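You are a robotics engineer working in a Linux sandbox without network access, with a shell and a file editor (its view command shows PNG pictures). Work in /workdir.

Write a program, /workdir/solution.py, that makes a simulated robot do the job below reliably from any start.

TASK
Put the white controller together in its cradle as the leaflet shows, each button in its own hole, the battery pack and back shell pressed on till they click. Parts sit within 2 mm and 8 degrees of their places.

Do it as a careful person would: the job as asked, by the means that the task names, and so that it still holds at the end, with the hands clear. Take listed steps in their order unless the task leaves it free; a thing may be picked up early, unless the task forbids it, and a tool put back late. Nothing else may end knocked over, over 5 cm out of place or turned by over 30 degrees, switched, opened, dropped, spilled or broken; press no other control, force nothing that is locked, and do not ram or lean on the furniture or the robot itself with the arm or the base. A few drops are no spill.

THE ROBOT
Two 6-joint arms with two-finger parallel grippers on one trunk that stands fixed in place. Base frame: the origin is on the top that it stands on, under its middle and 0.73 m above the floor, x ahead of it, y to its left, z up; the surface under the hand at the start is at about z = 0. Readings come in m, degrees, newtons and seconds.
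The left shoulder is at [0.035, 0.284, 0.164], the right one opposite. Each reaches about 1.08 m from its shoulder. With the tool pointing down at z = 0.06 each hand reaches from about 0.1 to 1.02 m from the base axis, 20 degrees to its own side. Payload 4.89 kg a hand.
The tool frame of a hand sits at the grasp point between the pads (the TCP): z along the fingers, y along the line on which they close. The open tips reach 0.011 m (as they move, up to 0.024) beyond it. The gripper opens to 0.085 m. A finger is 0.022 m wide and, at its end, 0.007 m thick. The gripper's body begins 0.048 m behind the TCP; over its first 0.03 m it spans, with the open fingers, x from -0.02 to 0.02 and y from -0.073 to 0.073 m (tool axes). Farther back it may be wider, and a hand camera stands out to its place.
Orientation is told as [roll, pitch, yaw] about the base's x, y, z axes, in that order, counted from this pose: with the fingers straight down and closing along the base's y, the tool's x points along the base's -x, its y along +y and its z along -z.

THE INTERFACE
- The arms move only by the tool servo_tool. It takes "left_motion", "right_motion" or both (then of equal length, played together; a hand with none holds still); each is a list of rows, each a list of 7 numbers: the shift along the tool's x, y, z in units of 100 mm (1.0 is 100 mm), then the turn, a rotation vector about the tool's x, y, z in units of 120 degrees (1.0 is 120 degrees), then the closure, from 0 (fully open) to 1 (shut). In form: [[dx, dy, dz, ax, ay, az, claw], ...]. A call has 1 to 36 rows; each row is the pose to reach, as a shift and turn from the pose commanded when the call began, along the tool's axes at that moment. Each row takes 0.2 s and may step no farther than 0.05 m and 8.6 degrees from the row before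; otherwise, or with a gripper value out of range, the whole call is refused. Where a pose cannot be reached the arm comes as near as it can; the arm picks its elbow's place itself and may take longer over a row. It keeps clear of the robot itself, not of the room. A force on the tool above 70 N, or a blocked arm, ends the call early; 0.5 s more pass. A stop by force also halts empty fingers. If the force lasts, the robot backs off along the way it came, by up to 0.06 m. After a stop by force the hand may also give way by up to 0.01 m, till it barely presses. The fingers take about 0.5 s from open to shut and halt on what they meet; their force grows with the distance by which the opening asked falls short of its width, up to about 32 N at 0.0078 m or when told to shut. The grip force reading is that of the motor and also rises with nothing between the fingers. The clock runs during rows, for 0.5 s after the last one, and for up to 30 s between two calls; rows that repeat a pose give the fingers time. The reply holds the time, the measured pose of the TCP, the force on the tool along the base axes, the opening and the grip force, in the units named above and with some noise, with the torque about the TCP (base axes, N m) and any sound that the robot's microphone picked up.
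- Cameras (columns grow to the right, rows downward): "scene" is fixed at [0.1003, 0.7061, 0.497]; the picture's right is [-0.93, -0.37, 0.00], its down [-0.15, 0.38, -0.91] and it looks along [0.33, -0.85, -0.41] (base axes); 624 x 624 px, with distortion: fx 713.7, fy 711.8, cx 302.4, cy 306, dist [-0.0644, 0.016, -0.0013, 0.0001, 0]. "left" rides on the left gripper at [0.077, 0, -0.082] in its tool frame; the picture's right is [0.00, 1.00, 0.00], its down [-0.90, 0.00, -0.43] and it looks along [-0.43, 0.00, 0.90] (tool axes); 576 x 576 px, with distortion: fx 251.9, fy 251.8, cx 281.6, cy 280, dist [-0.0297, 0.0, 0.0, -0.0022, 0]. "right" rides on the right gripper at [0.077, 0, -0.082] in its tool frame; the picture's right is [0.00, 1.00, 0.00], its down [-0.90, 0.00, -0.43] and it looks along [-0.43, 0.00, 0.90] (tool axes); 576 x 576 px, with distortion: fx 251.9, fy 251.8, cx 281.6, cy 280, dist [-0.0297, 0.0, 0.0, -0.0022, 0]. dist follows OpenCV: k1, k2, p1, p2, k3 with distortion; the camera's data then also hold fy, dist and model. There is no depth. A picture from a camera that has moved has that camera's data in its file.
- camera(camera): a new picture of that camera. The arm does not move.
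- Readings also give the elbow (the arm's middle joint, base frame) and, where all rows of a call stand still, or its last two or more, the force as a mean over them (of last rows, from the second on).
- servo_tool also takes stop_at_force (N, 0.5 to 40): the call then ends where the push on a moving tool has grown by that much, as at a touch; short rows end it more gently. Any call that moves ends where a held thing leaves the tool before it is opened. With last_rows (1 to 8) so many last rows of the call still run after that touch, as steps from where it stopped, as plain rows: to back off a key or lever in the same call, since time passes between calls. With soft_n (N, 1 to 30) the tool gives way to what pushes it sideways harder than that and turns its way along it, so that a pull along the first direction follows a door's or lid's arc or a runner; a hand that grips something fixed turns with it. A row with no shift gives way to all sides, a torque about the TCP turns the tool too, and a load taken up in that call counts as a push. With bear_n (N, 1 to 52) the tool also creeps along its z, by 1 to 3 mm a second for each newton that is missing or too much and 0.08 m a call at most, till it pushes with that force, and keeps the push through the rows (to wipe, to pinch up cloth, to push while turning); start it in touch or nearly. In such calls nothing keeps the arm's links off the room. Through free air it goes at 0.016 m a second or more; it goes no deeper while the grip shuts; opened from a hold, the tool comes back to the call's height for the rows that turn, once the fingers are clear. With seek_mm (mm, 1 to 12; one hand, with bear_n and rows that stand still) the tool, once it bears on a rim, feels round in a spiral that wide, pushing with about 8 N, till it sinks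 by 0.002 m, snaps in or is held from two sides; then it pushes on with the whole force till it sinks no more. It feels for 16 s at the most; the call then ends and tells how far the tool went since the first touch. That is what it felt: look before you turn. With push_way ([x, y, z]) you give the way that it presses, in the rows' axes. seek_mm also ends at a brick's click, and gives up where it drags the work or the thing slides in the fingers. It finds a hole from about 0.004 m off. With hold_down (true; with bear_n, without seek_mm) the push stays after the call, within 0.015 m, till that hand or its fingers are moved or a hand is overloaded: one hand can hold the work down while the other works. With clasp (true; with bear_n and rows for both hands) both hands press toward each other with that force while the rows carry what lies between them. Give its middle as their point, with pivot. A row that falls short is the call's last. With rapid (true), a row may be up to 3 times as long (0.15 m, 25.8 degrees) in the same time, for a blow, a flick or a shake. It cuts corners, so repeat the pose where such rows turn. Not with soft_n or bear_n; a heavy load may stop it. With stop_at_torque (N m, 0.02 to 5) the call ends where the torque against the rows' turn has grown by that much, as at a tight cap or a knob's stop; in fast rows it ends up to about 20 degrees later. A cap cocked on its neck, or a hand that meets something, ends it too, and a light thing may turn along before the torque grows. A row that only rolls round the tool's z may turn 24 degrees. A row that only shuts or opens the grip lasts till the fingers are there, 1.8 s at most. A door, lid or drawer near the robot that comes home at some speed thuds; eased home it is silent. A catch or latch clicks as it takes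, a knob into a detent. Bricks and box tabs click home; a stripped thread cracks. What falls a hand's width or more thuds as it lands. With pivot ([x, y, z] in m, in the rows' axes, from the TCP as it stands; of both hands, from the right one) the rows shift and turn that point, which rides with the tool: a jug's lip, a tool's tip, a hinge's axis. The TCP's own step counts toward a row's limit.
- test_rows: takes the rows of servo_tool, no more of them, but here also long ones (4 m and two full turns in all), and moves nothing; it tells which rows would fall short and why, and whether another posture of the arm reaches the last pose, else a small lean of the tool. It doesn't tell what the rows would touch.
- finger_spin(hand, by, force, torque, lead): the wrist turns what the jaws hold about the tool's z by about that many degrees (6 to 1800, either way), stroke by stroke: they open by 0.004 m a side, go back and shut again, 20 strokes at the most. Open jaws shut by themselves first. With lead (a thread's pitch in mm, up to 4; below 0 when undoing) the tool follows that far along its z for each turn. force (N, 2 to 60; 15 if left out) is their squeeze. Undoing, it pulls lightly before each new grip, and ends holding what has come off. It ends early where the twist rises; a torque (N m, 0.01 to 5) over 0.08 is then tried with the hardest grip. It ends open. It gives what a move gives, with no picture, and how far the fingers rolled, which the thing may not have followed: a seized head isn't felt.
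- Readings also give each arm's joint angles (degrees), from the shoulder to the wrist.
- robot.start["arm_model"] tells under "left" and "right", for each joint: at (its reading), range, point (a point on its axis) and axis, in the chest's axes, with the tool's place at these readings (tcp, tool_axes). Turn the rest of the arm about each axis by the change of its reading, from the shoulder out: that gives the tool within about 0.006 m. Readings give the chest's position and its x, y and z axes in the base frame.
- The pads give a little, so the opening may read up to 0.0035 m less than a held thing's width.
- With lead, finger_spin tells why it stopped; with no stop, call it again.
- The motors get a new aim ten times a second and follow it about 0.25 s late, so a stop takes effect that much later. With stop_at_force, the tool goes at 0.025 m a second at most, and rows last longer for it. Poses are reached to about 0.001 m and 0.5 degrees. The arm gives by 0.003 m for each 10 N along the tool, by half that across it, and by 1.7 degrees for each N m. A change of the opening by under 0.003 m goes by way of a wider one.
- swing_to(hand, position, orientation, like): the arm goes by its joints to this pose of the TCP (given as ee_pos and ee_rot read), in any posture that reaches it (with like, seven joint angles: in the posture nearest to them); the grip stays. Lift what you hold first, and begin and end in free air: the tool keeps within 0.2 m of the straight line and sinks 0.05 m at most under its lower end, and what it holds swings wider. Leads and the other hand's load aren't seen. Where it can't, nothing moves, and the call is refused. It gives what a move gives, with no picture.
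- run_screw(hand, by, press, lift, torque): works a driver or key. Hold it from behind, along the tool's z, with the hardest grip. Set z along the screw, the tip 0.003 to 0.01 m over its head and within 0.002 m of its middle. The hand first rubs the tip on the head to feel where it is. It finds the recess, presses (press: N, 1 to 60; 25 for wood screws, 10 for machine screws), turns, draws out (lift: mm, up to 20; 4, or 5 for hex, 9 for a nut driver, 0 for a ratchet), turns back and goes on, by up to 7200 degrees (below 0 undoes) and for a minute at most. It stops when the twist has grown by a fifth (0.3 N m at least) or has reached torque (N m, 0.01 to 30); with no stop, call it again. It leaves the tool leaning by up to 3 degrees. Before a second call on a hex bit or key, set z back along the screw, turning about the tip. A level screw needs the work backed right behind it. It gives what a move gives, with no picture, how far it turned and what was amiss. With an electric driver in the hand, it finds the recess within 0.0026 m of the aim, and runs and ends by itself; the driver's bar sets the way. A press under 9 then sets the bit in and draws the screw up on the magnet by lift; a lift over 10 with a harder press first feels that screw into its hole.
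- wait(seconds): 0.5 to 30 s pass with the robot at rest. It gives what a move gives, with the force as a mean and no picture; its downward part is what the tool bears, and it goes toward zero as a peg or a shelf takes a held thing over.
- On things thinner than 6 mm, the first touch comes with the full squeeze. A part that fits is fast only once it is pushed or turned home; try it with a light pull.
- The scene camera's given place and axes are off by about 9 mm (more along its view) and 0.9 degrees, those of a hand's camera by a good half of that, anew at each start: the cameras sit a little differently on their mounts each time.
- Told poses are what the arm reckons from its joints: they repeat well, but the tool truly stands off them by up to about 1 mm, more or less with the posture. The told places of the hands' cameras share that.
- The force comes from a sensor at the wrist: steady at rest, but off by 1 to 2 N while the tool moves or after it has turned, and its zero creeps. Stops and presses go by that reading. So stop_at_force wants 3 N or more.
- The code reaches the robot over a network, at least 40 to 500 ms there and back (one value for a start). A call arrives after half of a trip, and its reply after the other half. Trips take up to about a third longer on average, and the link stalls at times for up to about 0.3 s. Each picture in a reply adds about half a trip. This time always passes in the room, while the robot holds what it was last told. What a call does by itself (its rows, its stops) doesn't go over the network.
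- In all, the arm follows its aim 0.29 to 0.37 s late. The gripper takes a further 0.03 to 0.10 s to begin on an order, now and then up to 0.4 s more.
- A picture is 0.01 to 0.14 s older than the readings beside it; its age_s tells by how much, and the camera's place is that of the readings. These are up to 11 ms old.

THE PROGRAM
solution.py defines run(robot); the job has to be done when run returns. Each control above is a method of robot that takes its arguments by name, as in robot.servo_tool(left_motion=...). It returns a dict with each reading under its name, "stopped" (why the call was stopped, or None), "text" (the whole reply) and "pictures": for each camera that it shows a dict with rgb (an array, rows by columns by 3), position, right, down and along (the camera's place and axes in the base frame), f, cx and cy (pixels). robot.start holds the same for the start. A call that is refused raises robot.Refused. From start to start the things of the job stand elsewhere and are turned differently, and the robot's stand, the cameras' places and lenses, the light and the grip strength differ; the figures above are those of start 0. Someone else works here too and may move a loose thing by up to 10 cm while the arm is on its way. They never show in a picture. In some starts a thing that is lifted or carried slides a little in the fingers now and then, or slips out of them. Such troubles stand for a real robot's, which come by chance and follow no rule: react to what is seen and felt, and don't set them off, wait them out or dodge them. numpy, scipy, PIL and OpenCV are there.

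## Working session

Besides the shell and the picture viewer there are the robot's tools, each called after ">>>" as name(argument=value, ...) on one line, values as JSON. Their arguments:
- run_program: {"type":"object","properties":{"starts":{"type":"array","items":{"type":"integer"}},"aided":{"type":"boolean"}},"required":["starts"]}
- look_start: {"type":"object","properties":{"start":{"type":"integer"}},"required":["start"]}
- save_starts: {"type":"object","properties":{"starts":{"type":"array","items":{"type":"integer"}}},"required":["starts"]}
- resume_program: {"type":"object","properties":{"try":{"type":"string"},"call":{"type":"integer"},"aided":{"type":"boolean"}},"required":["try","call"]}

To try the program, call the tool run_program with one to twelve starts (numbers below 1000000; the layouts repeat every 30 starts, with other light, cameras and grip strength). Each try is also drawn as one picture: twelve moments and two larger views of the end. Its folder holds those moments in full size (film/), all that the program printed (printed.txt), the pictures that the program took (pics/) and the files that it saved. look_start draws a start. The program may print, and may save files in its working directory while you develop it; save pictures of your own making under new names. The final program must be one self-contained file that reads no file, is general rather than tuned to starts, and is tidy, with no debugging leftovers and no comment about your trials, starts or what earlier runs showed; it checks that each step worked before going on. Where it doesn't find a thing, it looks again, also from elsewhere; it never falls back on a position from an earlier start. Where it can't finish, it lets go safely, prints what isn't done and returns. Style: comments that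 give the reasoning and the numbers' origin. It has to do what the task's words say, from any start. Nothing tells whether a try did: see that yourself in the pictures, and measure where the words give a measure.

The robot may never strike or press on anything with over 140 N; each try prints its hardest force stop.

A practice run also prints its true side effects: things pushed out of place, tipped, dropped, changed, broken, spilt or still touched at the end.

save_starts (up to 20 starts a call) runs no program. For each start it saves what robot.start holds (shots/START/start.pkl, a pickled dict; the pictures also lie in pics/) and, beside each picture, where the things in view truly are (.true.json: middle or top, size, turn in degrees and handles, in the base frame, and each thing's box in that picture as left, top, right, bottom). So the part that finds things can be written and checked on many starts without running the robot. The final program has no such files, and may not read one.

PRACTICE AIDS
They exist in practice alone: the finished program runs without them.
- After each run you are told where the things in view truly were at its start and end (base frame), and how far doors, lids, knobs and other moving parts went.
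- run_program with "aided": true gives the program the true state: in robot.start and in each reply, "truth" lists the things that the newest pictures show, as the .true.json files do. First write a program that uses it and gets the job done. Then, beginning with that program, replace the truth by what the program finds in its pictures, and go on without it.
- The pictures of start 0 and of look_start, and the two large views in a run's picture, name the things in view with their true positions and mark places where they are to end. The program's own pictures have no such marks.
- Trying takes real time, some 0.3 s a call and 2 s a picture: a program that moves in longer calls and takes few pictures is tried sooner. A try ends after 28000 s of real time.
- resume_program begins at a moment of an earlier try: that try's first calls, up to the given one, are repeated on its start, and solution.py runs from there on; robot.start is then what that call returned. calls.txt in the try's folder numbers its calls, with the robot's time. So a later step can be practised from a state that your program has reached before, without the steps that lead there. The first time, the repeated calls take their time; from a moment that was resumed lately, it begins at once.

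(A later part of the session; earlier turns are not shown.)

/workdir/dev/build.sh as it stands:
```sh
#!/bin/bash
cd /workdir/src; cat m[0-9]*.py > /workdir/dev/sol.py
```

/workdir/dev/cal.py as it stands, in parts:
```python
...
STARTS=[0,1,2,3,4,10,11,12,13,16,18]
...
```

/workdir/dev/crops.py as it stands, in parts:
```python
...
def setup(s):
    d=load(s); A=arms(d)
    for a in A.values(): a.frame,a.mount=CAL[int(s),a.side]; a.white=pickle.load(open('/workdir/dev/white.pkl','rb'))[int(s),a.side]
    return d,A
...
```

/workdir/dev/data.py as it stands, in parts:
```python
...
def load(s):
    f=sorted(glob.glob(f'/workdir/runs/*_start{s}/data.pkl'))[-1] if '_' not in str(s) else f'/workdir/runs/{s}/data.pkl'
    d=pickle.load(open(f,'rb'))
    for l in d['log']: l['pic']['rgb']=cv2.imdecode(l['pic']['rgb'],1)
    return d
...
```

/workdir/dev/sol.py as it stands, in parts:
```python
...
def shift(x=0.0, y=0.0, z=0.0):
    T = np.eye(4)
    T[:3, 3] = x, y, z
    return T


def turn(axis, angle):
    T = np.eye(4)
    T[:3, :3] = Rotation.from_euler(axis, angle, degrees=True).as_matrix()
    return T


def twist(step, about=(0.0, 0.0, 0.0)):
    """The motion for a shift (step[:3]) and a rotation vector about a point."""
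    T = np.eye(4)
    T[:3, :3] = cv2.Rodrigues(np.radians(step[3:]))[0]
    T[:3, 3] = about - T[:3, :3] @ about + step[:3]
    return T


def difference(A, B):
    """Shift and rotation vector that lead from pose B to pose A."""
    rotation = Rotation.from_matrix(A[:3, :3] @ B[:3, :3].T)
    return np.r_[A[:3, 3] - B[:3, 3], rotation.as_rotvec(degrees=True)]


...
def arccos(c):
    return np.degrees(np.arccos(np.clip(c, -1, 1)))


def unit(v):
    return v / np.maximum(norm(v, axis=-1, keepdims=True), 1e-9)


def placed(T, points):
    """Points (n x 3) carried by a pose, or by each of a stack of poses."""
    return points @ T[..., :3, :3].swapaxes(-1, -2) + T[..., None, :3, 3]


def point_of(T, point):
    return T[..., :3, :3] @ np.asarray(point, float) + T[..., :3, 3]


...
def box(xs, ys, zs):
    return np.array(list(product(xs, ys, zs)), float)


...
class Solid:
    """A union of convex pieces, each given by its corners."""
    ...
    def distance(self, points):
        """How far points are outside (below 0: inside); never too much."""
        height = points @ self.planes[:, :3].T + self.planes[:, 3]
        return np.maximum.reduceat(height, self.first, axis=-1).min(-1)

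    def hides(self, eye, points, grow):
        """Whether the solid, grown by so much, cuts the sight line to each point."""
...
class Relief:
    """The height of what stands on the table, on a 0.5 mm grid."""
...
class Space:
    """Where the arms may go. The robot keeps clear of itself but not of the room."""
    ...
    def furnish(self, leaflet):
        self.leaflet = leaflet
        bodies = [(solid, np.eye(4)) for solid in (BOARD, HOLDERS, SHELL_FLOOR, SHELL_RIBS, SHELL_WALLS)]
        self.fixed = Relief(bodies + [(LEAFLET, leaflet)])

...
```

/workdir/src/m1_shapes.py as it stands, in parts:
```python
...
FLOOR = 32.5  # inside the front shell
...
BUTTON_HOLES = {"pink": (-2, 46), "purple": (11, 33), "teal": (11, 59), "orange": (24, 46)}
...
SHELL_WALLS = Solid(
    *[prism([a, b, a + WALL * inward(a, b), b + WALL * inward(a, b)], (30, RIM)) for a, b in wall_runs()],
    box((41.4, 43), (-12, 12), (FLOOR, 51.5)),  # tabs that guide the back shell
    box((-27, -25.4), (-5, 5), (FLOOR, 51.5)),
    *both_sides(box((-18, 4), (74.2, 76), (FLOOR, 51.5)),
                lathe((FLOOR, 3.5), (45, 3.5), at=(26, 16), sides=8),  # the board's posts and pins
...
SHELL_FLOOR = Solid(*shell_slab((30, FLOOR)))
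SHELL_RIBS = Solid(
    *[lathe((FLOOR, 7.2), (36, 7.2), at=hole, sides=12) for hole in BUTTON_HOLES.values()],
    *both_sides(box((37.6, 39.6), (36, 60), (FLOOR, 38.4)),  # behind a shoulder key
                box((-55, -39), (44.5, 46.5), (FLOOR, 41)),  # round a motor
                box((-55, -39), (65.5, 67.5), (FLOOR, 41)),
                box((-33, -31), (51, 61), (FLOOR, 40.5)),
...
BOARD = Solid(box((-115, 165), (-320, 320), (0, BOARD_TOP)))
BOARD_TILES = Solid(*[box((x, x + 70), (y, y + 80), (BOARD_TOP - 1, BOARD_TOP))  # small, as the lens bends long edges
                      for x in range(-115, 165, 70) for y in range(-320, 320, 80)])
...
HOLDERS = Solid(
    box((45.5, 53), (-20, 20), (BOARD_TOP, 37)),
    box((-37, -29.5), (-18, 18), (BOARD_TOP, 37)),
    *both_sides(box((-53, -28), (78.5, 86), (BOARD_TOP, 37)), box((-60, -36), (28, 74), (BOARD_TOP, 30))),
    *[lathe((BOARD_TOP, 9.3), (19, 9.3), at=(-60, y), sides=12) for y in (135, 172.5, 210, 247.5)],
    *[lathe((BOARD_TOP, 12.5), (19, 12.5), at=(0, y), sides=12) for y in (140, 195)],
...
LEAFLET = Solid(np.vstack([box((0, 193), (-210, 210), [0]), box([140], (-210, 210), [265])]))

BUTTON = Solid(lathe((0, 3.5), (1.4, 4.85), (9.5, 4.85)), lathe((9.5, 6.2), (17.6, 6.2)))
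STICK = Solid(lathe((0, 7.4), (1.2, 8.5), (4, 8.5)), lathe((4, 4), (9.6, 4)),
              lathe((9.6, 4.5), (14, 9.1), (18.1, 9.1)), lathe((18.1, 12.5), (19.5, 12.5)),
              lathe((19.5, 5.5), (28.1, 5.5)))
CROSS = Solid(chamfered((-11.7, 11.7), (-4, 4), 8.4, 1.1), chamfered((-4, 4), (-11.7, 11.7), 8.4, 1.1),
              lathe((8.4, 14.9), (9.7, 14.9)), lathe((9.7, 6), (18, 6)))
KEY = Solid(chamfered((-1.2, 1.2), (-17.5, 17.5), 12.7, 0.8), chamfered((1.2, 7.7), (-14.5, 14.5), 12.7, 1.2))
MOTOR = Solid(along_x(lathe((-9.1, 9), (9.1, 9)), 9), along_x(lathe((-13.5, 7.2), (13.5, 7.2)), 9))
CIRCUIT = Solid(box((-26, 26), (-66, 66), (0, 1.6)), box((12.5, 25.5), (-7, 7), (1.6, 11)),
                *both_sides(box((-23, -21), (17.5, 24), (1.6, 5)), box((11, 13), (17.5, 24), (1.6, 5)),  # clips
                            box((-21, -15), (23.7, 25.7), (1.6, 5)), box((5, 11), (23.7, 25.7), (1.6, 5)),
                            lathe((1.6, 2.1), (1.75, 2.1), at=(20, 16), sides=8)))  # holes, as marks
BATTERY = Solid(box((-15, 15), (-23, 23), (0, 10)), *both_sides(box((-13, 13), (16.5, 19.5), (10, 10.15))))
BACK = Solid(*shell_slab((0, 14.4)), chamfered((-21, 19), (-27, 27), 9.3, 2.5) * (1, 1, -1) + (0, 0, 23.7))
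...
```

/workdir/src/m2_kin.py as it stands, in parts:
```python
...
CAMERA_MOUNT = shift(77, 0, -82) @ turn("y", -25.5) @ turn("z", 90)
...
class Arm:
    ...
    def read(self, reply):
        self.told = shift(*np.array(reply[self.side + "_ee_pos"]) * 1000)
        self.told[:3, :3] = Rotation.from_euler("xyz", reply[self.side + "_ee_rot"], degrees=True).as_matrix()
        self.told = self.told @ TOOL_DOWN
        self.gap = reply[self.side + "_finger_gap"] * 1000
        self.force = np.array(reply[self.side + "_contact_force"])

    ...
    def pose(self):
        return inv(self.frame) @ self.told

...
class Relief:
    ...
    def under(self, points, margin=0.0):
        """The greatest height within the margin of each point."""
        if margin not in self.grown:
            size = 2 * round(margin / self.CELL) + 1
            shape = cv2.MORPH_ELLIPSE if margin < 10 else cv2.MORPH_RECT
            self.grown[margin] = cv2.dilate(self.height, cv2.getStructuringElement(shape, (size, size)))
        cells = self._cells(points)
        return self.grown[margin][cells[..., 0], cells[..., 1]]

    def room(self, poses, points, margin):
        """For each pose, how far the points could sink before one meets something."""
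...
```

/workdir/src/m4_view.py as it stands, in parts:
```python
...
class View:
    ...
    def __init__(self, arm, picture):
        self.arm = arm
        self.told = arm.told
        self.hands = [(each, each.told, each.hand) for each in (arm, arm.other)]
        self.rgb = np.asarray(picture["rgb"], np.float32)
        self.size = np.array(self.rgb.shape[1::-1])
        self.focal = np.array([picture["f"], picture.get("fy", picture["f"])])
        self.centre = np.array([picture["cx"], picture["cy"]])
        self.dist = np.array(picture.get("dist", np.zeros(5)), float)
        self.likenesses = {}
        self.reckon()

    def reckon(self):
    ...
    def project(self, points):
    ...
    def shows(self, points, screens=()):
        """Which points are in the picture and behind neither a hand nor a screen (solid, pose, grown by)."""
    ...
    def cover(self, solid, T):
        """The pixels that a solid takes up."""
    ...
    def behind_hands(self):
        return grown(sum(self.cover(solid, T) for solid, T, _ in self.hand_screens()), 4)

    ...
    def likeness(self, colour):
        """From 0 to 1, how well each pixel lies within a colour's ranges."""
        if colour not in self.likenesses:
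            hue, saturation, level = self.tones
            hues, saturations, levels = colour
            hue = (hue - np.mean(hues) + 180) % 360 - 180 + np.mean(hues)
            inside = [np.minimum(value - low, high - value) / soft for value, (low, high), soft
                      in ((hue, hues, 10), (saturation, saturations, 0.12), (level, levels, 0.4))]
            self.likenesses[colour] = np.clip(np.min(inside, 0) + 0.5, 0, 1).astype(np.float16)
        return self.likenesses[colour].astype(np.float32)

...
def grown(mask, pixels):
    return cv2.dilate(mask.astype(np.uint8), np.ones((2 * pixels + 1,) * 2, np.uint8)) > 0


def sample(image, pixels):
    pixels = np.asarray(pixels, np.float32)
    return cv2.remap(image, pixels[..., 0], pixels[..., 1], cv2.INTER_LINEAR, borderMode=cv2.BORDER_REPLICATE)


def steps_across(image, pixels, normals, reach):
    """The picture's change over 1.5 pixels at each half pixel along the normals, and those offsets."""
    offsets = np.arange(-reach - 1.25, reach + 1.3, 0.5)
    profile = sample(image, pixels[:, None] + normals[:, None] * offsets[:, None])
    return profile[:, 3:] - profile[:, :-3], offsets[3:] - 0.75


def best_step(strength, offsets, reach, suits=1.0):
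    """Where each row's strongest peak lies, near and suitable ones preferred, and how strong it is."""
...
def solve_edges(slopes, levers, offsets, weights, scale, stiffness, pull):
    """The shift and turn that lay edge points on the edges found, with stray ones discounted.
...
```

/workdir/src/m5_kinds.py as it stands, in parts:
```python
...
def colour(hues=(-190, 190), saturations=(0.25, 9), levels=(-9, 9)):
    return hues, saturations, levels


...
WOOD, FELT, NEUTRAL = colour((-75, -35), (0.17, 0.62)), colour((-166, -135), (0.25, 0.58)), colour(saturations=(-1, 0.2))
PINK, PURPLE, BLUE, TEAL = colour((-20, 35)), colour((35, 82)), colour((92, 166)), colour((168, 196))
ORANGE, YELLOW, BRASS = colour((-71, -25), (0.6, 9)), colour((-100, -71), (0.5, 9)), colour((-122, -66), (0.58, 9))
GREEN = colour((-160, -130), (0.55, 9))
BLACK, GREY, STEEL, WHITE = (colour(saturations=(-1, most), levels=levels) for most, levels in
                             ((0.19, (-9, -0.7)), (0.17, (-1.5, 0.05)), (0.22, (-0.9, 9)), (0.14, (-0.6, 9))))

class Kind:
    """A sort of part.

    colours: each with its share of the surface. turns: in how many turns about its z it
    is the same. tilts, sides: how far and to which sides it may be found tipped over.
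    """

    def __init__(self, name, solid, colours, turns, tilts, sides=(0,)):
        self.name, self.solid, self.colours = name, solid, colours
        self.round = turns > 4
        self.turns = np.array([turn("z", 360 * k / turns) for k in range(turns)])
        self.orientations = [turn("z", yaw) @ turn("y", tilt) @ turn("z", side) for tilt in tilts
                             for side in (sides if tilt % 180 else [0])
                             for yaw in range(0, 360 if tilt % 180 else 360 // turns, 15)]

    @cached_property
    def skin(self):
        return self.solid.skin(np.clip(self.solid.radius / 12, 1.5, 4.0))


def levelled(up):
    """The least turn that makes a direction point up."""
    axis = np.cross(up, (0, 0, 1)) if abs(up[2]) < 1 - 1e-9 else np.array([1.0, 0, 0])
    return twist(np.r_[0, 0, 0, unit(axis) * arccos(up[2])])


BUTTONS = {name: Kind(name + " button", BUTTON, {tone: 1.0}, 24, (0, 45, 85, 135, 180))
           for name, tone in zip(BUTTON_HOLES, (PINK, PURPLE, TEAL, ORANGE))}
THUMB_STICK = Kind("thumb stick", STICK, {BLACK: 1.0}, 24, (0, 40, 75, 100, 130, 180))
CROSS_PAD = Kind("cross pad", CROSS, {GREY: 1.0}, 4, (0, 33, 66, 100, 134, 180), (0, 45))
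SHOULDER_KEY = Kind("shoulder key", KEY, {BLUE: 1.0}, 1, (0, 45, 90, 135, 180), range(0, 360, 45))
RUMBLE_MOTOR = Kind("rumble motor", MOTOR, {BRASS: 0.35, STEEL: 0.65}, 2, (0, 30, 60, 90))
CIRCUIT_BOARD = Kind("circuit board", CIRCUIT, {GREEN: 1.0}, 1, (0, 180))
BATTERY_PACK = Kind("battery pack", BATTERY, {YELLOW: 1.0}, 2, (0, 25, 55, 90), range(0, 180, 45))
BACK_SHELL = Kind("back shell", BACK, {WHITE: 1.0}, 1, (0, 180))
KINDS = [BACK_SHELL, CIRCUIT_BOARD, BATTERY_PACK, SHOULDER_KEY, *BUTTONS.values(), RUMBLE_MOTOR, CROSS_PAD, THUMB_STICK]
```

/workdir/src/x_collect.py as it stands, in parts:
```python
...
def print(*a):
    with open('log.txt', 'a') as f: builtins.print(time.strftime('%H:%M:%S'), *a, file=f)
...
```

View /workdir/v/a.png

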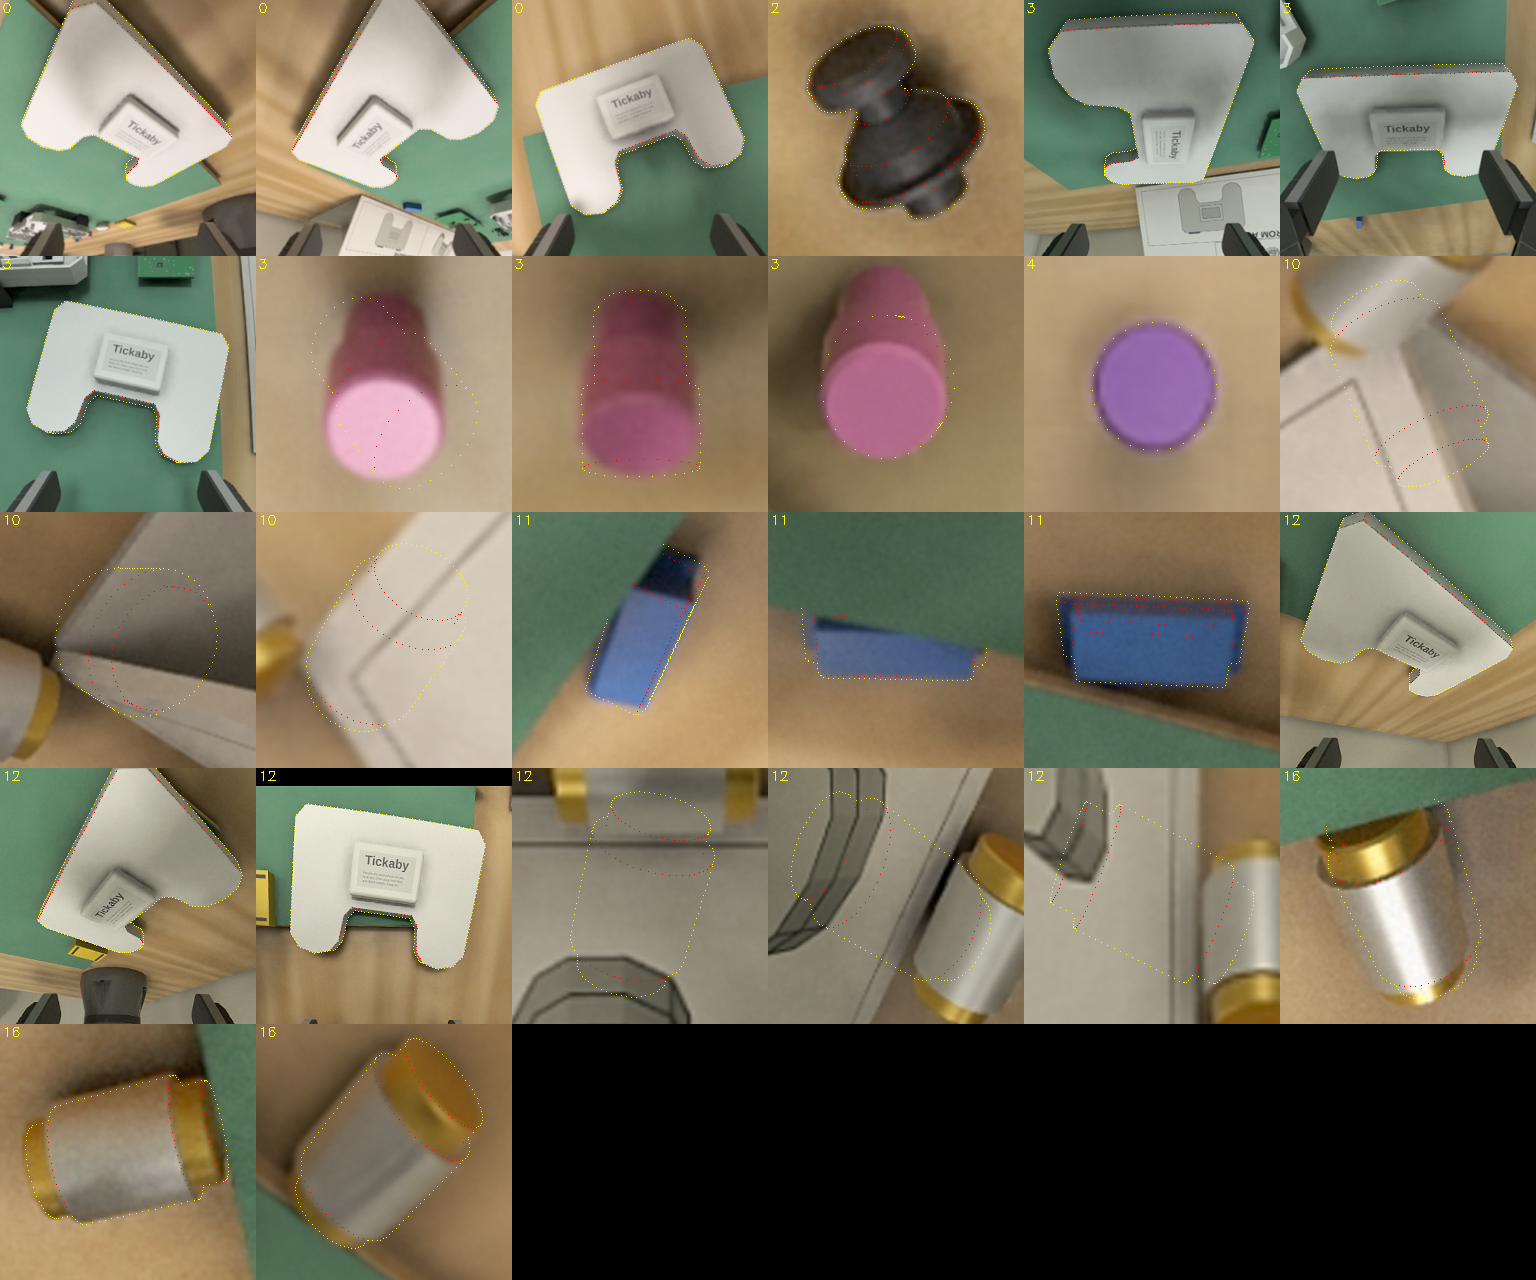

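```bash
cd /workdir/src && python - <<'E'
import json,glob
T=set()
for f in glob.glob('/workdir/shots/*/pics/*.true.json'):
    for t in json.load(open(f))['things']:
        if t.get('tilt',0)>2: T.add((t['name'].split()[-1],t['tilt'],int(f.split('/')[3])))
print(sorted(T))
s=open('m5_kinds.py').read()
a=s.index('class Kind:'); 
s=s[:a]+'''class Kind:
    """A sort of part.

    colours: each with its share of the surface. turns: in how many turns about its z it is the same.
    rests: (tilt, side) of each way in which it lies on a flat top, upright first.
    sides: to which sides it may also lean on an edge, by any angle.
    """

    def __init__(self, name, solid, colours, turns, rests=(), sides=()):
        self.name, self.solid, self.colours = name, solid, colours
        self.round = turns > 4
        self.turns = np.array([turn("z", 360 * k / turns) for k in range(turns)])
        self.rests = [self.all_round(*rest) for rest in [(0, 0), *rests]]
        self.leans = [self.all_round(tilt, side) for tilt in (25, 55, 110, 150) for side in sides]

    def all_round(self, tilt, side):
        span = 360 if tilt % 180 else 360 // len(self.turns)
        return np.array([turn("z", yaw) @ turn("y", tilt) @ turn("z", side) for yaw in range(0, span, 15)])

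    @cached_property
    def skin(self):
        return self.solid.skin(np.clip(self.solid.radius / 12, 1.5, 4.0))


def levelled(up):
    """The least turn that makes a direction point up."""
    axis = np.cross(up, (0, 0, 1)) if abs(up[2]) < 1 - 1e-9 else np.array([1.0, 0, 0])
    return twist(np.r_[0, 0, 0, unit(axis) * arccos(up[2])])


BUTTONS = {name: Kind(name + " button", BUTTON, {tone: 1.0}, 24, [(90, 0), (81, 0), (180, 0)], [0])
           for name, tone in zip(BUTTON_HOLES, (PINK, PURPLE, TEAL, ORANGE))}
THUMB_STICK = Kind("thumb stick", STICK, {BLACK: 1.0}, 24, [(77, 0), (129, 0), (180, 0)], [0])
CROSS_PAD = Kind("cross pad", CROSS, {GREY: 1.0}, 4, [(66, 0), (66, 22), (64, 45), (66, 68), (180, 0)], [0, 45])
SHOULDER_KEY = Kind("shoulder key", KEY, {BLUE: 1.0}, 1, [(90, 0), (90, 180), (180, 0)], range(0, 360, 60))
RUMBLE_MOTOR = Kind("rumble motor", MOTOR, {BRASS: 0.35, STEEL: 0.65}, 2, [(90, 0)], [0])
CIRCUIT_BOARD = Kind("circuit board", CIRCUIT, {GREEN: 1.0}, 1)
BATTERY_PACK = Kind("battery pack", BATTERY, {YELLOW: 1.0}, 2, [(90, 0), (180, 0)], range(0, 180, 45))
BACK_SHELL = Kind("back shell", BACK, {WHITE: 1.0}, 1)
KINDS = [BACK_SHELL, CIRCUIT_BOARD, BATTERY_PACK, SHOULDER_KEY, *BUTTONS.values(), RUMBLE_MOTOR, CROSS_PAD, THUMB_STICK]
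'''
s=s.replace("PINK, PURPLE, BLUE, TEAL = colour((-20, 35))","PINK, PURPLE, BLUE, TEAL = colour((-25, 35))")
open('m5_kinds.py','w').write(s)
s=open('m4_view.py').read()
s=s.replace('''            self.likenesses[colour] = np.clip(np.min(inside, 0) + 0.5, 0, 1).astype(np.float16)
        return self.likenesses[colour].astype(np.float32)''','''            self.likenesses[colour] = (255 * np.clip(np.min(inside, 0) + 0.5, 0, 1)).astype(np.uint8)
        return self.likenesses[colour] / np.float32(255)''')
s=s.replace('''        self.likenesses = {}
''','''        self.likenesses = {}
        self.backdrop = None
''')
open('m4_view.py','w').write(s)
s=open('m2_kin.py').read()
s=s.replace('''        """The greatest height within the margin of each point."""
        if margin not in self.grown:
            size = 2 * round(margin / self.CELL) + 1
            shape = cv2.MORPH_ELLIPSE if margin < 10 else cv2.MORPH_RECT
            self.grown[margin] = cv2.dilate(self.height, cv2.getStructuringElement(shape, (size, size)))''','''        """The greatest height within the margin of each point; for a margin below 0, the least."""
        if margin not in self.grown:
            size = 2 * round(abs(margin) / self.CELL) + 1
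            around = cv2.getStructuringElement(cv2.MORPH_ELLIPSE if margin < 10 else cv2.MORPH_RECT, (size, size))
            self.grown[margin] = (cv2.erode if margin < 0 else cv2.dilate)(self.height, around)''')
open('m2_kin.py','w').write(s)
s=open('m1_shapes.py').read()
s=s.replace('''
BUTTON = Solid''','''SHEET = Solid(*[box((0, 3), (y, y + 35), (0, 265)) @ [[1, 0, 0], [0, 1, 0], [0.53, 0, 1]] for y in range(-210, 210, 35)])

BUTTON = Solid''')
open('m1_shapes.py','w').write(s)
E
cat > m6_fit.py <<'E'


# ---------------------------------------------------- fitting shapes to pictures

def seen_edges(view, solid, T, screens):
    """A solid's visible edges: points, pixels, outward normals, and which are outline rather than crease."""
    at, along, n1, n2 = solid.edges
    eye = point_of(inv(T), view.eye)
    front1, front2 = (((eye - at) * n).sum(1) > 0 for n in (n1, n2))
    keep = (front1 != front2) | (front1 & ((n1 * n2).sum(1) < 0.8))
    at, along, out = at[keep], along[keep], unit(n1 + n2)[keep]
    keep = ~solid.hides(eye, at + 0.03 * out, 0.0) & view.shows(placed(T, at + 0.3 * out), screens)
    at, along, out = at[keep], along[keep], out[keep]
    across = unit(np.cross(along, at - eye))
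    beside = at + 0.3 * across * np.sign((across * out).sum(1, keepdims=True))
    outline = ~solid.hides(eye, eye + 4 * (beside - eye), 0.0)
    points = placed(T, at)
    return (points, *view.normals(points, along @ T[:3, :3].T, out @ T[:3, :3].T), outline)


def springs(shifts=7.0, tilts=22.0, yaw=22.0):
    """The stiffness that lets a fit stray from its start by about so many mm and degrees."""
    return np.diag(np.array([shifts, shifts, shifts, tilts, tilts, yaw], float) ** -2)


class Fit:
    """A pose, how well its edges match (0.3 by chance, 0.5 to 1 if right), and their information."""

    def __init__(self, pose, score=0.0, information=np.zeros((6, 6))):
        self.pose, self.score, self.information = pose, score, information

    @property
    def doubt(self):
        """How many mm the place may be off, in the direction in which it is least sure."""
        return np.sqrt(np.linalg.eigvalsh(inv(self.information[:3, :3] + 1e-4 * np.eye(3)))[-1])


class Matcher:
    """Finds one kind of part in some views."""

    # Shade and glints change brightness, so a change of colour counts for more.
    CONTRAST = np.array([[0.33, 0.33, 0.33], [1.2, -1.2, 0], [0.6, 0.6, -1.2]], np.float32)

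    def __init__(self, kind, views, screens=()):
        self.kind, self.solid, self.views, self.screens = kind, kind.solid, views, screens
        self.evidence = []  # from -1 (backdrop) to 1 (the part's colour); 0 where it may be either or is hidden
        for view in views:
            own, other = np.max([view.likeness(tone) for tone in kind.colours], 0), view.backdrop
            self.evidence.append((own - other + 0.2 * (1 - own) * (1 - other)) * ~view.behind_hands)

    def refine(self, T, reaches, stiffness=springs()):
        """Lays the part's edges on those in the pictures, searching so many pixels in each round."""
        start, fit = T @ shift(*self.solid.middle), Fit(T)
        for reach in reaches:
            middle = point_of(T, self.solid.middle)
            rows = [row for pair in zip(self.views, self.evidence) for row in self._misses(*pair, T, reach)]
            if not rows:
                return Fit(T)
            slopes, points, offsets, weights, outline = (np.concatenate(column) for column in zip(*rows))
            step, _, information = solve_edges(slopes, points - middle, offsets, weights, reach / 2, stiffness,
                                               difference(start, T @ shift(*self.solid.middle)))
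            T = twist(step, middle) @ T
            # Creases are often faint, so they only add what they score above chance.
            matched = weights * np.exp(-(offsets / 0.9) ** 2) - 0.1 * ~outline
            fit = Fit(T, matched.sum() / (outline.sum() + 5), information)
        return fit

    def _misses(self, view, evidence, T, reach):
        points, pixels, normals, outline = seen_edges(view, self.solid, T, self.screens)
        if len(points):
            change, offsets = steps_across(view.rgb, pixels, normals, reach)
            inside, outside = (sample(evidence, pixels[:, None] + normals[:, None] * (offsets + side)[:, None])
                               for side in (-2.5, 2.5))
            suits = np.where(outline[:, None], np.clip(0.3 + 0.45 * inside - 0.25 * outside, 0.05, 1), 0.5)
            offset, peak = best_step(np.tanh(norm(change @ self.CONTRAST.T, axis=-1) / 40), offsets, reach, suits)
            yield view.slopes(points, normals), points, offset, np.tanh(peak * 8) * (0.5 + 0.5 * outline), outline

    def overlay(self, groups, near, reach):
        """For each group of orientations, poses near a place, in the order in which they cover the evidence."""
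        cell, half = self.solid.radius / 16, 21
        size = half + int(1.8 * reach / cell) + 1
        steps = np.arange(-reach, reach + 0.01, min(cell, 3.0))
        grid = np.stack(np.meshgrid(steps, steps, steps), -1).reshape(-1, 3) + near
        patches, likely = [], 0
        for view, evidence in zip(self.views, self.evidence):
            # Each picture is laid on a plane square to its sight line, so that all have one scale.
            sight = view.eye - near
            axes = levelled(unit(sight))[:2, :3]
            pixels = view.project(np.stack(np.mgrid[-size:size + 1, -size:size + 1], -1) * cell @ axes + near)
            patch = sample(evidence, pixels) * ((pixels > 0) & (pixels < view.size)).all(-1)

            def flat(points, sight=sight, axes=axes):
                return (points - near) @ axes.T / (1 - (points - near) @ sight / (sight @ sight))[..., None] / cell

            cells = np.clip(np.rint(flat(grid)).astype(int) + size - half, 0, 2 * (size - half))
            likely = likely + cv2.GaussianBlur(patch, (0, 0), 6)[tuple((cells + half).T)]
            patches.append((patch, flat, cells))
        keep = np.argsort(-likely)[:4000]

        def covered(R):
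            T, score = shift(*grid[keep[0]]) @ R @ shift(*-self.solid.middle), 0
            for patch, flat, cells in patches:
                corners = flat(placed(T, self.solid.corners)) - flat(grid[keep[0]]) + half
                pattern = np.zeros((2 * half + 1,) * 2, np.float32)
                for piece in np.split(np.rint(corners[:, ::-1] * 16).astype(np.int32), self.solid.splits):
                    cv2.fillConvexPoly(pattern, cv2.convexHull(piece), 1.0, shift=4)
                score = score + cv2.matchTemplate(patch, pattern, cv2.TM_CCORR)[tuple(cells[keep].T)]
            return Fit(shift(*grid[keep[score.argmax()]] - grid[keep[0]]) @ T, score.max())

        return [best_first(map(covered, group)) for group in groups]

    def settle(self, T, tilts):
        """Refines a rough pose: first its place, then all of it."""
        T = self.refine(T, (max(6.0, self.solid.radius / 7), 5), springs(tilts=min(tilts, 3.0), yaw=6.0)).pose
        return self.refine(T, (5, 4, 3, 2.5, 2), springs(tilts=tilts))

    def lying(self, near, reach, relief):
        """Fits of a part that lies near a place, any way up; the most likely first."""
        kind, level = self.kind, 0.03
        groups = self.overlay(kind.rests + kind.leans, near, reach)
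        resting = best_first(self.settle(group[0].pose, level) for group in groups[:len(kind.rests)])
        leaning = best_first(group[0] for group in groups[len(kind.rests):])[:3]
        leaning = best_first(self.settle(fit.pose, 22.0) for fit in [resting[0], *leaning])
        # Turned over or round, a part looks much the same, so the best fits' twins are tried too.
        for fits, tilts in ((resting, level), (leaning, 22.0)):
            fits += [self.refine(fits[0].pose @ twin, (4, 3, 2.5, 2), springs(tilts=tilts)) for twin in kind.twins]
        for fit in leaning:
            fit.score -= 0.03  # what a free tilt gains from noise alone
        for fit in resting + leaning:
            sunk, afloat = (relief.room(fit.pose[None], kind.skin, margin)[0] for margin in (-2.0, 2.0))
            fit.score -= 0.02 * np.clip(max(-sunk, afloat) - 2, 0, 5)
        return best_first(resting + leaning)


def best_first(fits):
    return sorted(fits, key=lambda fit: -fit.score)


def backdrop(view, leaflet):
    """From 0 to 1, how well each pixel's colour is explained by what is fixed there."""
    board = view.cover(BOARD_TILES, np.eye(4))
    fittings = sum(view.cover(solid, np.eye(4)) for solid in (HOLDERS, SHELL_FLOOR, SHELL_WALLS))
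    paper = view.cover(LEAFLET, leaflet) * grown(view.cover(SHEET, leaflet), 40) + view.cover(SHEET, leaflet)
    return np.max([view.likeness(WOOD) * grown(1 - board, 4), view.likeness(FELT) * grown(board, 4),
                   view.likeness(NEUTRAL) * grown(fittings + paper, 2)], 0)


def find_leaflet(views):
    """The leaflet's pose: it stands beyond the work board and faces it; its sheet is white and the table is not."""
    def on_sheet(ys, zs):
        return np.array([(0.53 * z, y, z) for y in ys for z in zs])

    def whiteness(poses, points):
        at = placed(poses, points)
        votes = [sample(white, view.project(at)) for view, white in zip(views, whites)]
        return np.sum(votes, 0).sum(1)

    whites = []
    for view in views:
        white = (view.likeness(WHITE) - view.likeness(WOOD) - view.likeness(FELT)) * ~view.behind_hands
        whites.append(np.pad(white[1:-1, 1:-1], 1))
    best, across, up = np.array([205.0, 0.0, 0.0]), np.arange(-200, 201, 10), np.arange(5, 100, 6)
    for span, band in (((36, 200, 8), 12), ((9, 20, 2), 4), ((3, 5, 0.6), 2)):
        grid = best + np.array(list(product(*(np.linspace(-s, s, n) for s, n in zip(span, (9, 21, 7))))))
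        poses = np.array([shift(x, y) @ turn("z", yaw) for x, y, yaw in grid])
        inside, outside = (np.vstack([part for d in (side * band / 3, side * band) for part in (
            on_sheet((d - 210, 210 - d), up), on_sheet(across, [d]) if d > 0 else box([d], across, [0]))])
            for side in (1, -1))
        best = grid[(whiteness(poses, inside) - whiteness(poses, outside)).argmax()]
    return shift(*best[:2]) @ turn("z", best[2])


class Chart:
    """Several views laid together on the bench, to spot colours in."""

    CELL = 2.5

    def __init__(self, views, relief):
        x, y = np.meshgrid(np.arange(-300, 340, self.CELL), np.arange(-540, 540, self.CELL), indexing="ij")
        self.points = np.stack([x, y, 0 * x], -1)
        self.points[..., 2] = np.minimum(relief.under(self.points), FLOOR) + 9  # about a part's middle
        self.open = relief.under(self.points, -4.0) < 55
        self.views, self.pixels, self.weights = views, [], []
        for view in views:
            pixels = view.project(self.points).astype(np.float32)
            sight = view.eye - self.points
            clear = sample(np.pad(~view.behind_hands[1:-1, 1:-1], 1).astype(np.float32), pixels)
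            self.pixels.append(pixels)
            self.weights.append(np.float32(clear * (250 * sight[..., 2] / (sight ** 2).sum(-1)) ** 3))  # near and steep

    def spots(self, kind, free):
        """Yields (strength, place) where a patch of the part's size and colours stands out, the strongest first."""
        size = (np.prod(np.ptp(kind.solid.corners, axis=0)[:2])) ** 0.5 / self.CELL
        strength = 1.0
        for tone, share in kind.colours.items():
            seen = sum(w * sample(view.likeness(tone) * (1 - view.backdrop), pixels)
                       for view, pixels, w in zip(self.views, self.pixels, self.weights)) / (sum(self.weights) + 0.02)
            patch, around = (cv2.GaussianBlur(seen, (0, 0), factor * size) for factor in (0.3, 0.9))
            strength = np.minimum(strength, (patch - 1.2 * around) / share)
        strength = strength * self.open * free
        while strength.max() > 0.06:
            cell = np.unravel_index(strength.argmax(), strength.shape)
            yield strength[cell], self.points[cell]
            strength[norm(self.points[..., :2] - self.points[cell][:2], axis=-1) < size * self.CELL] = 0
E
python - <<'E'
s=open('m5_kinds.py').read()
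s=s.replace('''rests=(), sides=()):''','''rests=(), sides=(), twins=()):''').replace('''
    def all_round''','''        self.twins = [twist(np.r_[0.0, 0, 0, twin], solid.middle) for twin in twins]

    def all_round''')
s=s.replace("(180, 0)], [0])\n           for","(180, 0)], [0], OVER[:1])\n           for").replace("[0, 45])","[0, 45], [(0, 0, a) for a in range(15, 90, 15)])").replace("range(0, 360, 60))","range(0, 360, 60), OVER)").replace("{GREEN: 1.0}, 1)","{GREEN: 1.0}, 1, twins=OVER[2:])").replace("range(0, 180, 45))","range(0, 180, 45), OVER[:1])").replace("BUTTONS = {","OVER = 180 * np.eye(3)\nBUTTONS = {")
open('m5_kinds.py','w').write(s)
E
cd ../dev; ./build.sh; export OMP_NUM_THREADS=1; cat > tleaf.py <<'E'
from crops import *
LF={}
for s in STARTS:
    d,A=setup(s); l=d['truth']['controller leaflet'][0]; a=A['left']
    Tt=inv(a.frame)@shift(l['centre'][0]*1000,l['centre'][1]*1000)@turn('z',l['yaw']+90)@shift(-96.5)
    t=time.time(); L=find_leaflet([view(A,l) for l in d['log'] if l['tag'] in('first','survey')]); LF[s]=L; t=time.time()-t
    for a in A.values(): a.mount=CAMERA_MOUNT
    L0=find_leaflet([view(A,l) for l in d['log'] if l['tag'] in('first',)])
    print(s,Tt[:2,3],difference(L,Tt)[[0,1,5]],difference(L0,Tt)[[0,1,5]],'%.1f'%t)
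pickle.dump(LF,open('leaf.pkl','wb'))
E
python tleaf.py
```

```text
[('button', 81, 1), ('button', 81, 10), ('button', 81, 12), ('button', 90, 17), ('key', 28, 16), ('key', 90, 11), ('key', 90, 13), ('key', 90, 18), ('motor', 125, 3), ('motor', 152, 10), ('motor', 179, 12), ('pack', 20, 5), ('pack', 24, 3), ('pack', 30, 6), ('pack', 36, 2), ('pack', 40, 7), ('pad', 63, 2), ('pad', 66, 4), ('pad', 66, 8), ('pad', 66, 18), ('shell', 9, 4), ('stick', 77, 0), ('stick', 77, 2), ('stick', 77, 5), ('stick', 77, 16), ('stick', 77, 18)]
0 [191.29  -0.12] [ 3.96 -2.38  0.23] [-0.54  2.62  1.03] 1.2
1 [197.45  89.75] [ 2.3  -0.25  0.17] [8.3  0.25 0.17] 1.2
2 [206.47 -51.14] [ 1.53 -0.36 -0.04] [-8.97 -0.36 -2.64] 1.5
3 [201.41 -18.93] [ 2.84  0.43 -0.26] [-0.91  2.93 -0.92] 1.5
4 [203.46   0.61] [ 2.29 -0.61 -0.16] [9.79 2.89 0.57] 1.4
10 [198.74  -2.03] [ 2.51 -1.97 -0.35] [ 2.51 -7.47  0.11] 1.5
11 [203.43  -0.35] [ 2.32 -0.65  0.18] [ 2.32 -4.65 -1.82] 1.6
12 [203.61  -0.26] [1.39 0.26 0.04] [ 4.39  1.76 -0.16] 1.6
13 [203.63   0.79] [ 1.37 -1.79 -0.17] [-7.63 -8.79  1.16] 1.4
16 [204.02  -0.25] [2.48 0.25 0.15] [-7.27  0.75 -2.32] 1.4
18 [187.74 104.36] [3.01 0.14 0.25] [-5.24 -4.86 -0.02] 1.2
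```

```bash
cd /workdir/src && python - <<'E'
s=open('m6_fit.py').read()
s=s.replace('''    return shift(*best[:2]) @ turn("z", best[2])
''','''    return shift(*best[:2]) @ turn("z", best[2]) @ shift(-2.3)  # the card's dark edge lies before the white
''')
open('m6_fit.py','w').write(s)
E
cat > m7_bench.py <<'E'


# ------------------------------------------------------------ what lies where

class Part:
    def __init__(self, kind):
        self.kind = kind
        self.pose = None  # None while it is in a hand or has to be looked for
        self.in_hand = None  # its pose in the tool frame
        self.seat = None  # the place that it was seen to sit in

    @property
    def middle(self):
        return point_of(self.pose, self.kind.solid.middle)


class Bench:
    """Keeps track of the parts, by looking."""

    def __init__(self, rig, parts):
        self.rig, self.space, self.parts = rig, rig.space, parts
        self.barren = []  # (kind, place) where a close look found no such part

    def bodies(self, but=None):
        return [(part.kind.solid, part.pose) for part in self.parts if part is not but and part.pose is not None]

    def relief(self, but=None):
        return Relief(self.bodies(but), self.space.fixed)

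    def screens(self, but=None):
        fixed = [(solid, np.eye(4), -0.3) for solid in (BOARD, HOLDERS, SHELL_FLOOR, SHELL_RIBS, SHELL_WALLS)]
        return fixed + [(LEAFLET, self.space.leaflet, -1.0)] + [(solid, T, 0.0) for solid, T in self.bodies(but)]

    def missing(self, kind):
        return [part for part in self.parts if part.kind is kind and part.pose is None and part.in_hand is None]

    def identify(self, views):
        """Gives the missing parts their poses, as far as these views show them."""
        chart = Chart(views, self.space.fixed)
        # Large and gaudy parts first; the colourless ones then compete for what is left.
        for kinds in [[kind] for kind in KINDS[:-3]] + [KINDS[-3:]]:
            relief, found = self.relief(), []
            for kind in filter(self.missing, kinds):
                free = relief.under(chart.points, 2.0) == self.space.fixed.under(chart.points, 2.0)
                for place in (place for each, place in self.barren if each is kind):
                    free &= norm((chart.points - place)[..., :2], axis=-1) > 15
                for strength, place in islice(chart.spots(kind, free), len(self.missing(kind)) + len(kinds)):
                    matcher = Matcher(kind, chart.best_views(place), self.screens())
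                    fit = matcher.lying(place, 8 + kind.solid.radius / 5, relief)[0]
                    found.append((fit.score + strength, kind, fit))
            for merit, kind, fit in sorted(found, key=lambda each: -each[0]):
                middle = point_of(fit.pose, kind.solid.middle)
                taken = any(solid.distance(point_of(inv(T), middle)) < 2 for solid, T in self.bodies())
                self.trace(kind.name, merit, fit, middle, taken)
                if merit > 0.5 and not taken and self.missing(kind):
                    self.missing(kind)[0].pose = fit.pose
E
cat >> m6_fit.py <<'E'

    def best_views(self, place):
        cell = tuple(np.rint((place - self.points[0, 0])[:2] / self.CELL).astype(int))
        weights = np.array([weight[cell] for weight in self.weights])
        return [self.views[k] for k in np.argsort(-weights)[:3] if weights[k] >= 0.05 * weights.max()]
E
cd ../dev; ./build.sh; export OMP_NUM_THREADS=1; cat > tspot.py <<'E'
from tfit import *
LF=pickle.load(open('/workdir/dev/leaf.pkl','rb'))
class R: pass
def bench(s):
    r=R(); r.space=Space(); r.space.furnish(LF[s]@shift(-2.3))
    return Bench(r,[Part(k) for k in KINDS+[THUMB_STICK,SHOULDER_KEY,RUMBLE_MOTOR]])
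if __name__=='__main__':
  for s in map(int,sys.argv[1:]):
    d,A=setup(s); B=bench(s); t0=time.time()
    V=[view(A,l) for l in d['log'] if l['tag'] in('survey',)]
    for v in V: v.backdrop=backdrop(v,B.space.leaflet)
    F=inv(A['left'].frame); good=[]; bad=[]
    def near(n,m): return min(d['truth'][n],key=lambda t:norm(point_of(F,np.array(t['centre'])*1000)-m))
    def trace(n,merit,fit,m,taken):
        t=near(n,m); e=norm(point_of(F,np.array(t['centre'])*1000)-m); dt=abs(arccos(fit.pose[2,2])-t.get('tilt',0))
        if e>8:
            if merit>.42: bad.append('%s %.2f+%.2f @%d,%d%s'%(n[:6],fit.score,merit-fit.score,m[0],m[1],'T'*taken))
        elif e>2 or merit<.7 or (dt>8 and 'motor' not in n): good.append('%s %.2f+%.2f e%.1f t%d'%(n[:6],fit.score,merit-fit.score,e,dt))
    B.trace=trace; B.identify(V)
    print(s,'%.0fs'%(time.time()-t0),'missing',[p.kind.name for p in B.parts if p.pose is None],'\n  weak:',good,'\n  false:',bad)
E
(python tspot.py 0 1 2 3 4 > d1.txt 2>&1 &); python tspot.py 10 11 12 13 16 18; cat d1.txt
```

```text
10 17s missing [] 
  weak: ['rumble 0.86+0.36 e6.8 t151'] 
  false: ['circui 0.44+0.26 @116,19', 'circui 0.29+0.16 @96,-12', 'batter 0.39+0.08 @199,231', 'pink b 0.88+0.17 @-136,289', 'orange 0.65+0.21 @195,212', 'cross  0.49+0.42 @59,332T', 'cross  0.41+0.38 @31,182T', 'thumb  0.50+0.17 @-230,-397', 'thumb  0.20+0.29 @-220,442']
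11 15s missing ['circuit board'] 
  weak: [] 
  false: ['teal b 0.42+0.08 @-108,-260T', 'orange 0.43+0.15 @-137,-6', 'cross  0.34+0.41 @-1,349T', 'cross  0.37+0.34 @162,147T', 'thumb  0.33+0.36 @-241,405', 'cross  0.39+0.23 @-246,412']
12 15s missing [] 
  weak: ['should 0.96+0.47 e2.0 t179', 'purple 0.89+0.09 e2.4 t0', 'rumble 0.86+0.41 e7.1 t4', 'rumble 0.64+0.29 e5.2 t88'] 
  false: ['circui 0.39+0.15 @117,-22', 'circui 0.29+0.21 @116,24T', 'batter 0.74+0.08 @70,-112', 'pink b 0.86+0.13 @183,-2', 'teal b 0.57+0.16 @155,-180T', 'orange 0.51+0.15 @192,145', 'cross  0.59+0.48 @96,106', 'cross  0.39+0.43 @35,310T', 'thumb  0.30+0.32 @-135,400', 'thumb  0.19+0.29 @-223,463', 'thumb  0.24+0.24 @-148,-372']
13 13s missing [] 
  weak: ['batter 1.10+0.58 e2.2 t1'] 
  false: ['circui 0.33+0.18 @116,-24', 'pink b 0.68+0.59 @-134,258', 'pink b 0.84+0.12 @175,177', 'teal b 0.43+0.12 @-65,-21T', 'orange 0.48+0.09 @-80,335', 'cross  0.86+0.48 @-139,166', 'cross  0.36+0.42 @-124,-54T']
16 17s missing [] 
  weak: ['should 0.74+0.44 e1.5 t179', 'should 0.74+0.33 e1.5 t179', 'pink b 0.44+0.57 e5.7 t23', 'rumble 0.62+0.35 e2.1 t8', 'rumble 0.69+0.10 e3.0 t0'] 
  false: ['circui 0.49+0.29 @117,18', 'batter 0.39+0.08 @-30,333', 'pink b 0.71+0.11 @-156,-168', 'teal b 0.55+0.13 @-58,-91T', 'orange 0.49+0.09 @-24,334', 'cross  0.40+0.40 @30,236T', 'cross  0.43+0.31 @-129,136T', 'thumb  0.55+0.07 @152,199T']
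18 16s missing ['circuit board'] 
  weak: ['rumble 0.76+0.32 e4.2 t0'] 
  false: ['circui 0.23+0.23 @103,5', 'pink b 0.67+0.08 @-151,102', 'teal b 0.62+0.09 @133,-266T', 'orange 0.54+0.15 @167,-156', 'cross  0.36+0.43 @77,264', 'cross  0.38+0.34 @-131,82T', 'cross  0.41+0.23 @-290,13', 'thumb  0.30+0.24 @-246,-20', 'thumb  0.12+0.41 @-174,340', 'thumb  0.27+0.26 @-285,-13', 'thumb  0.28+0.22 @-184,-415']
0 18s missing [] 
  weak: [] 
  false: ['purple 0.83+0.14 @-147,37T', 'teal b 0.51+0.09 @146,-150T', 'orange 0.38+0.08 @-99,-81', 'cross  0.42+0.45 @162,246T', 'cross  0.54+0.31 @-131,208T', 'thumb  0.30+0.39 @-235,-357', 'thumb  0.17+0.39 @-221,-283', 'cross  0.16+0.33 @-221,-288']
1 16s missing ['teal button'] 
  weak: [] 
  false: ['circui 0.52+0.27 @116,24', 'circui 0.25+0.22 @100,-21', 'batter 0.42+0.08 @31,146', 'teal b 0.47+0.12 @55,97T', 'cross  0.37+0.44 @-60,309T', 'cross  0.38+0.38 @-142,246T', 'thumb  0.25+0.38 @-188,-371', 'thumb  0.18+0.36 @-187,405', 'cross  0.20+0.27 @-274,53', 'thumb  0.22+0.23 @-279,-24']
2 15s missing ['circuit board'] 
  weak: ['batter 0.66+0.57 e2.2 t26', 'should 0.87+0.45 e2.7 t0', 'orange 0.73+0.55 e2.5 t0'] 
  false: ['circui 0.17+0.25 @92,20', 'teal b 0.73+0.12 @-74,-8T', 'orange 0.47+0.08 @-104,230', 'cross  0.38+0.44 @-155,65T', 'thumb  0.54+0.28 @174,163T', 'thumb  0.38+0.29 @-229,399', 'cross  0.47+0.17 @-75,416T', 'cross  0.43+0.20 @-230,401']
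3 15s missing [] 
  weak: ['should 0.85+0.45 e2.4 t0', 'should 0.77+0.46 e2.5 t2', 'should 0.77+0.19 e2.6 t2', 'orange 0.68+0.55 e2.0 t0'] 
  false: ['circui 0.52+0.26 @106,0', 'pink b 0.64+0.09 @-147,200', 'orange 0.40+0.11 @-128,157', 'cross  0.34+0.44 @-101,-80T', 'cross  0.32+0.41 @-15,357T', 'thumb  0.28+0.25 @-230,405', 'thumb  0.37+0.12 @159,156T']
4 16s missing ['circuit board'] 
  weak: ['batter 1.12+0.56 e2.2 t0', 'should 0.91+0.52 e1.9 t179', 'rumble 0.79+0.25 e4.9 t0'] 
  false: ['pink b 0.93+0.08 @-146,295', 'teal b 0.66+0.16 @152,-171T', 'orange 0.48+0.11 @188,42', 'rumble 0.69+0.11 @185,35T', 'cross  0.43+0.36 @-127,-71T', 'cross  0.40+0.39 @-134,17T', 'thumb  0.27+0.47 @-231,299', 'cross  0.34+0.31 @-314,-50', 'thumb  0.38+0.17 @-125,148T']
```

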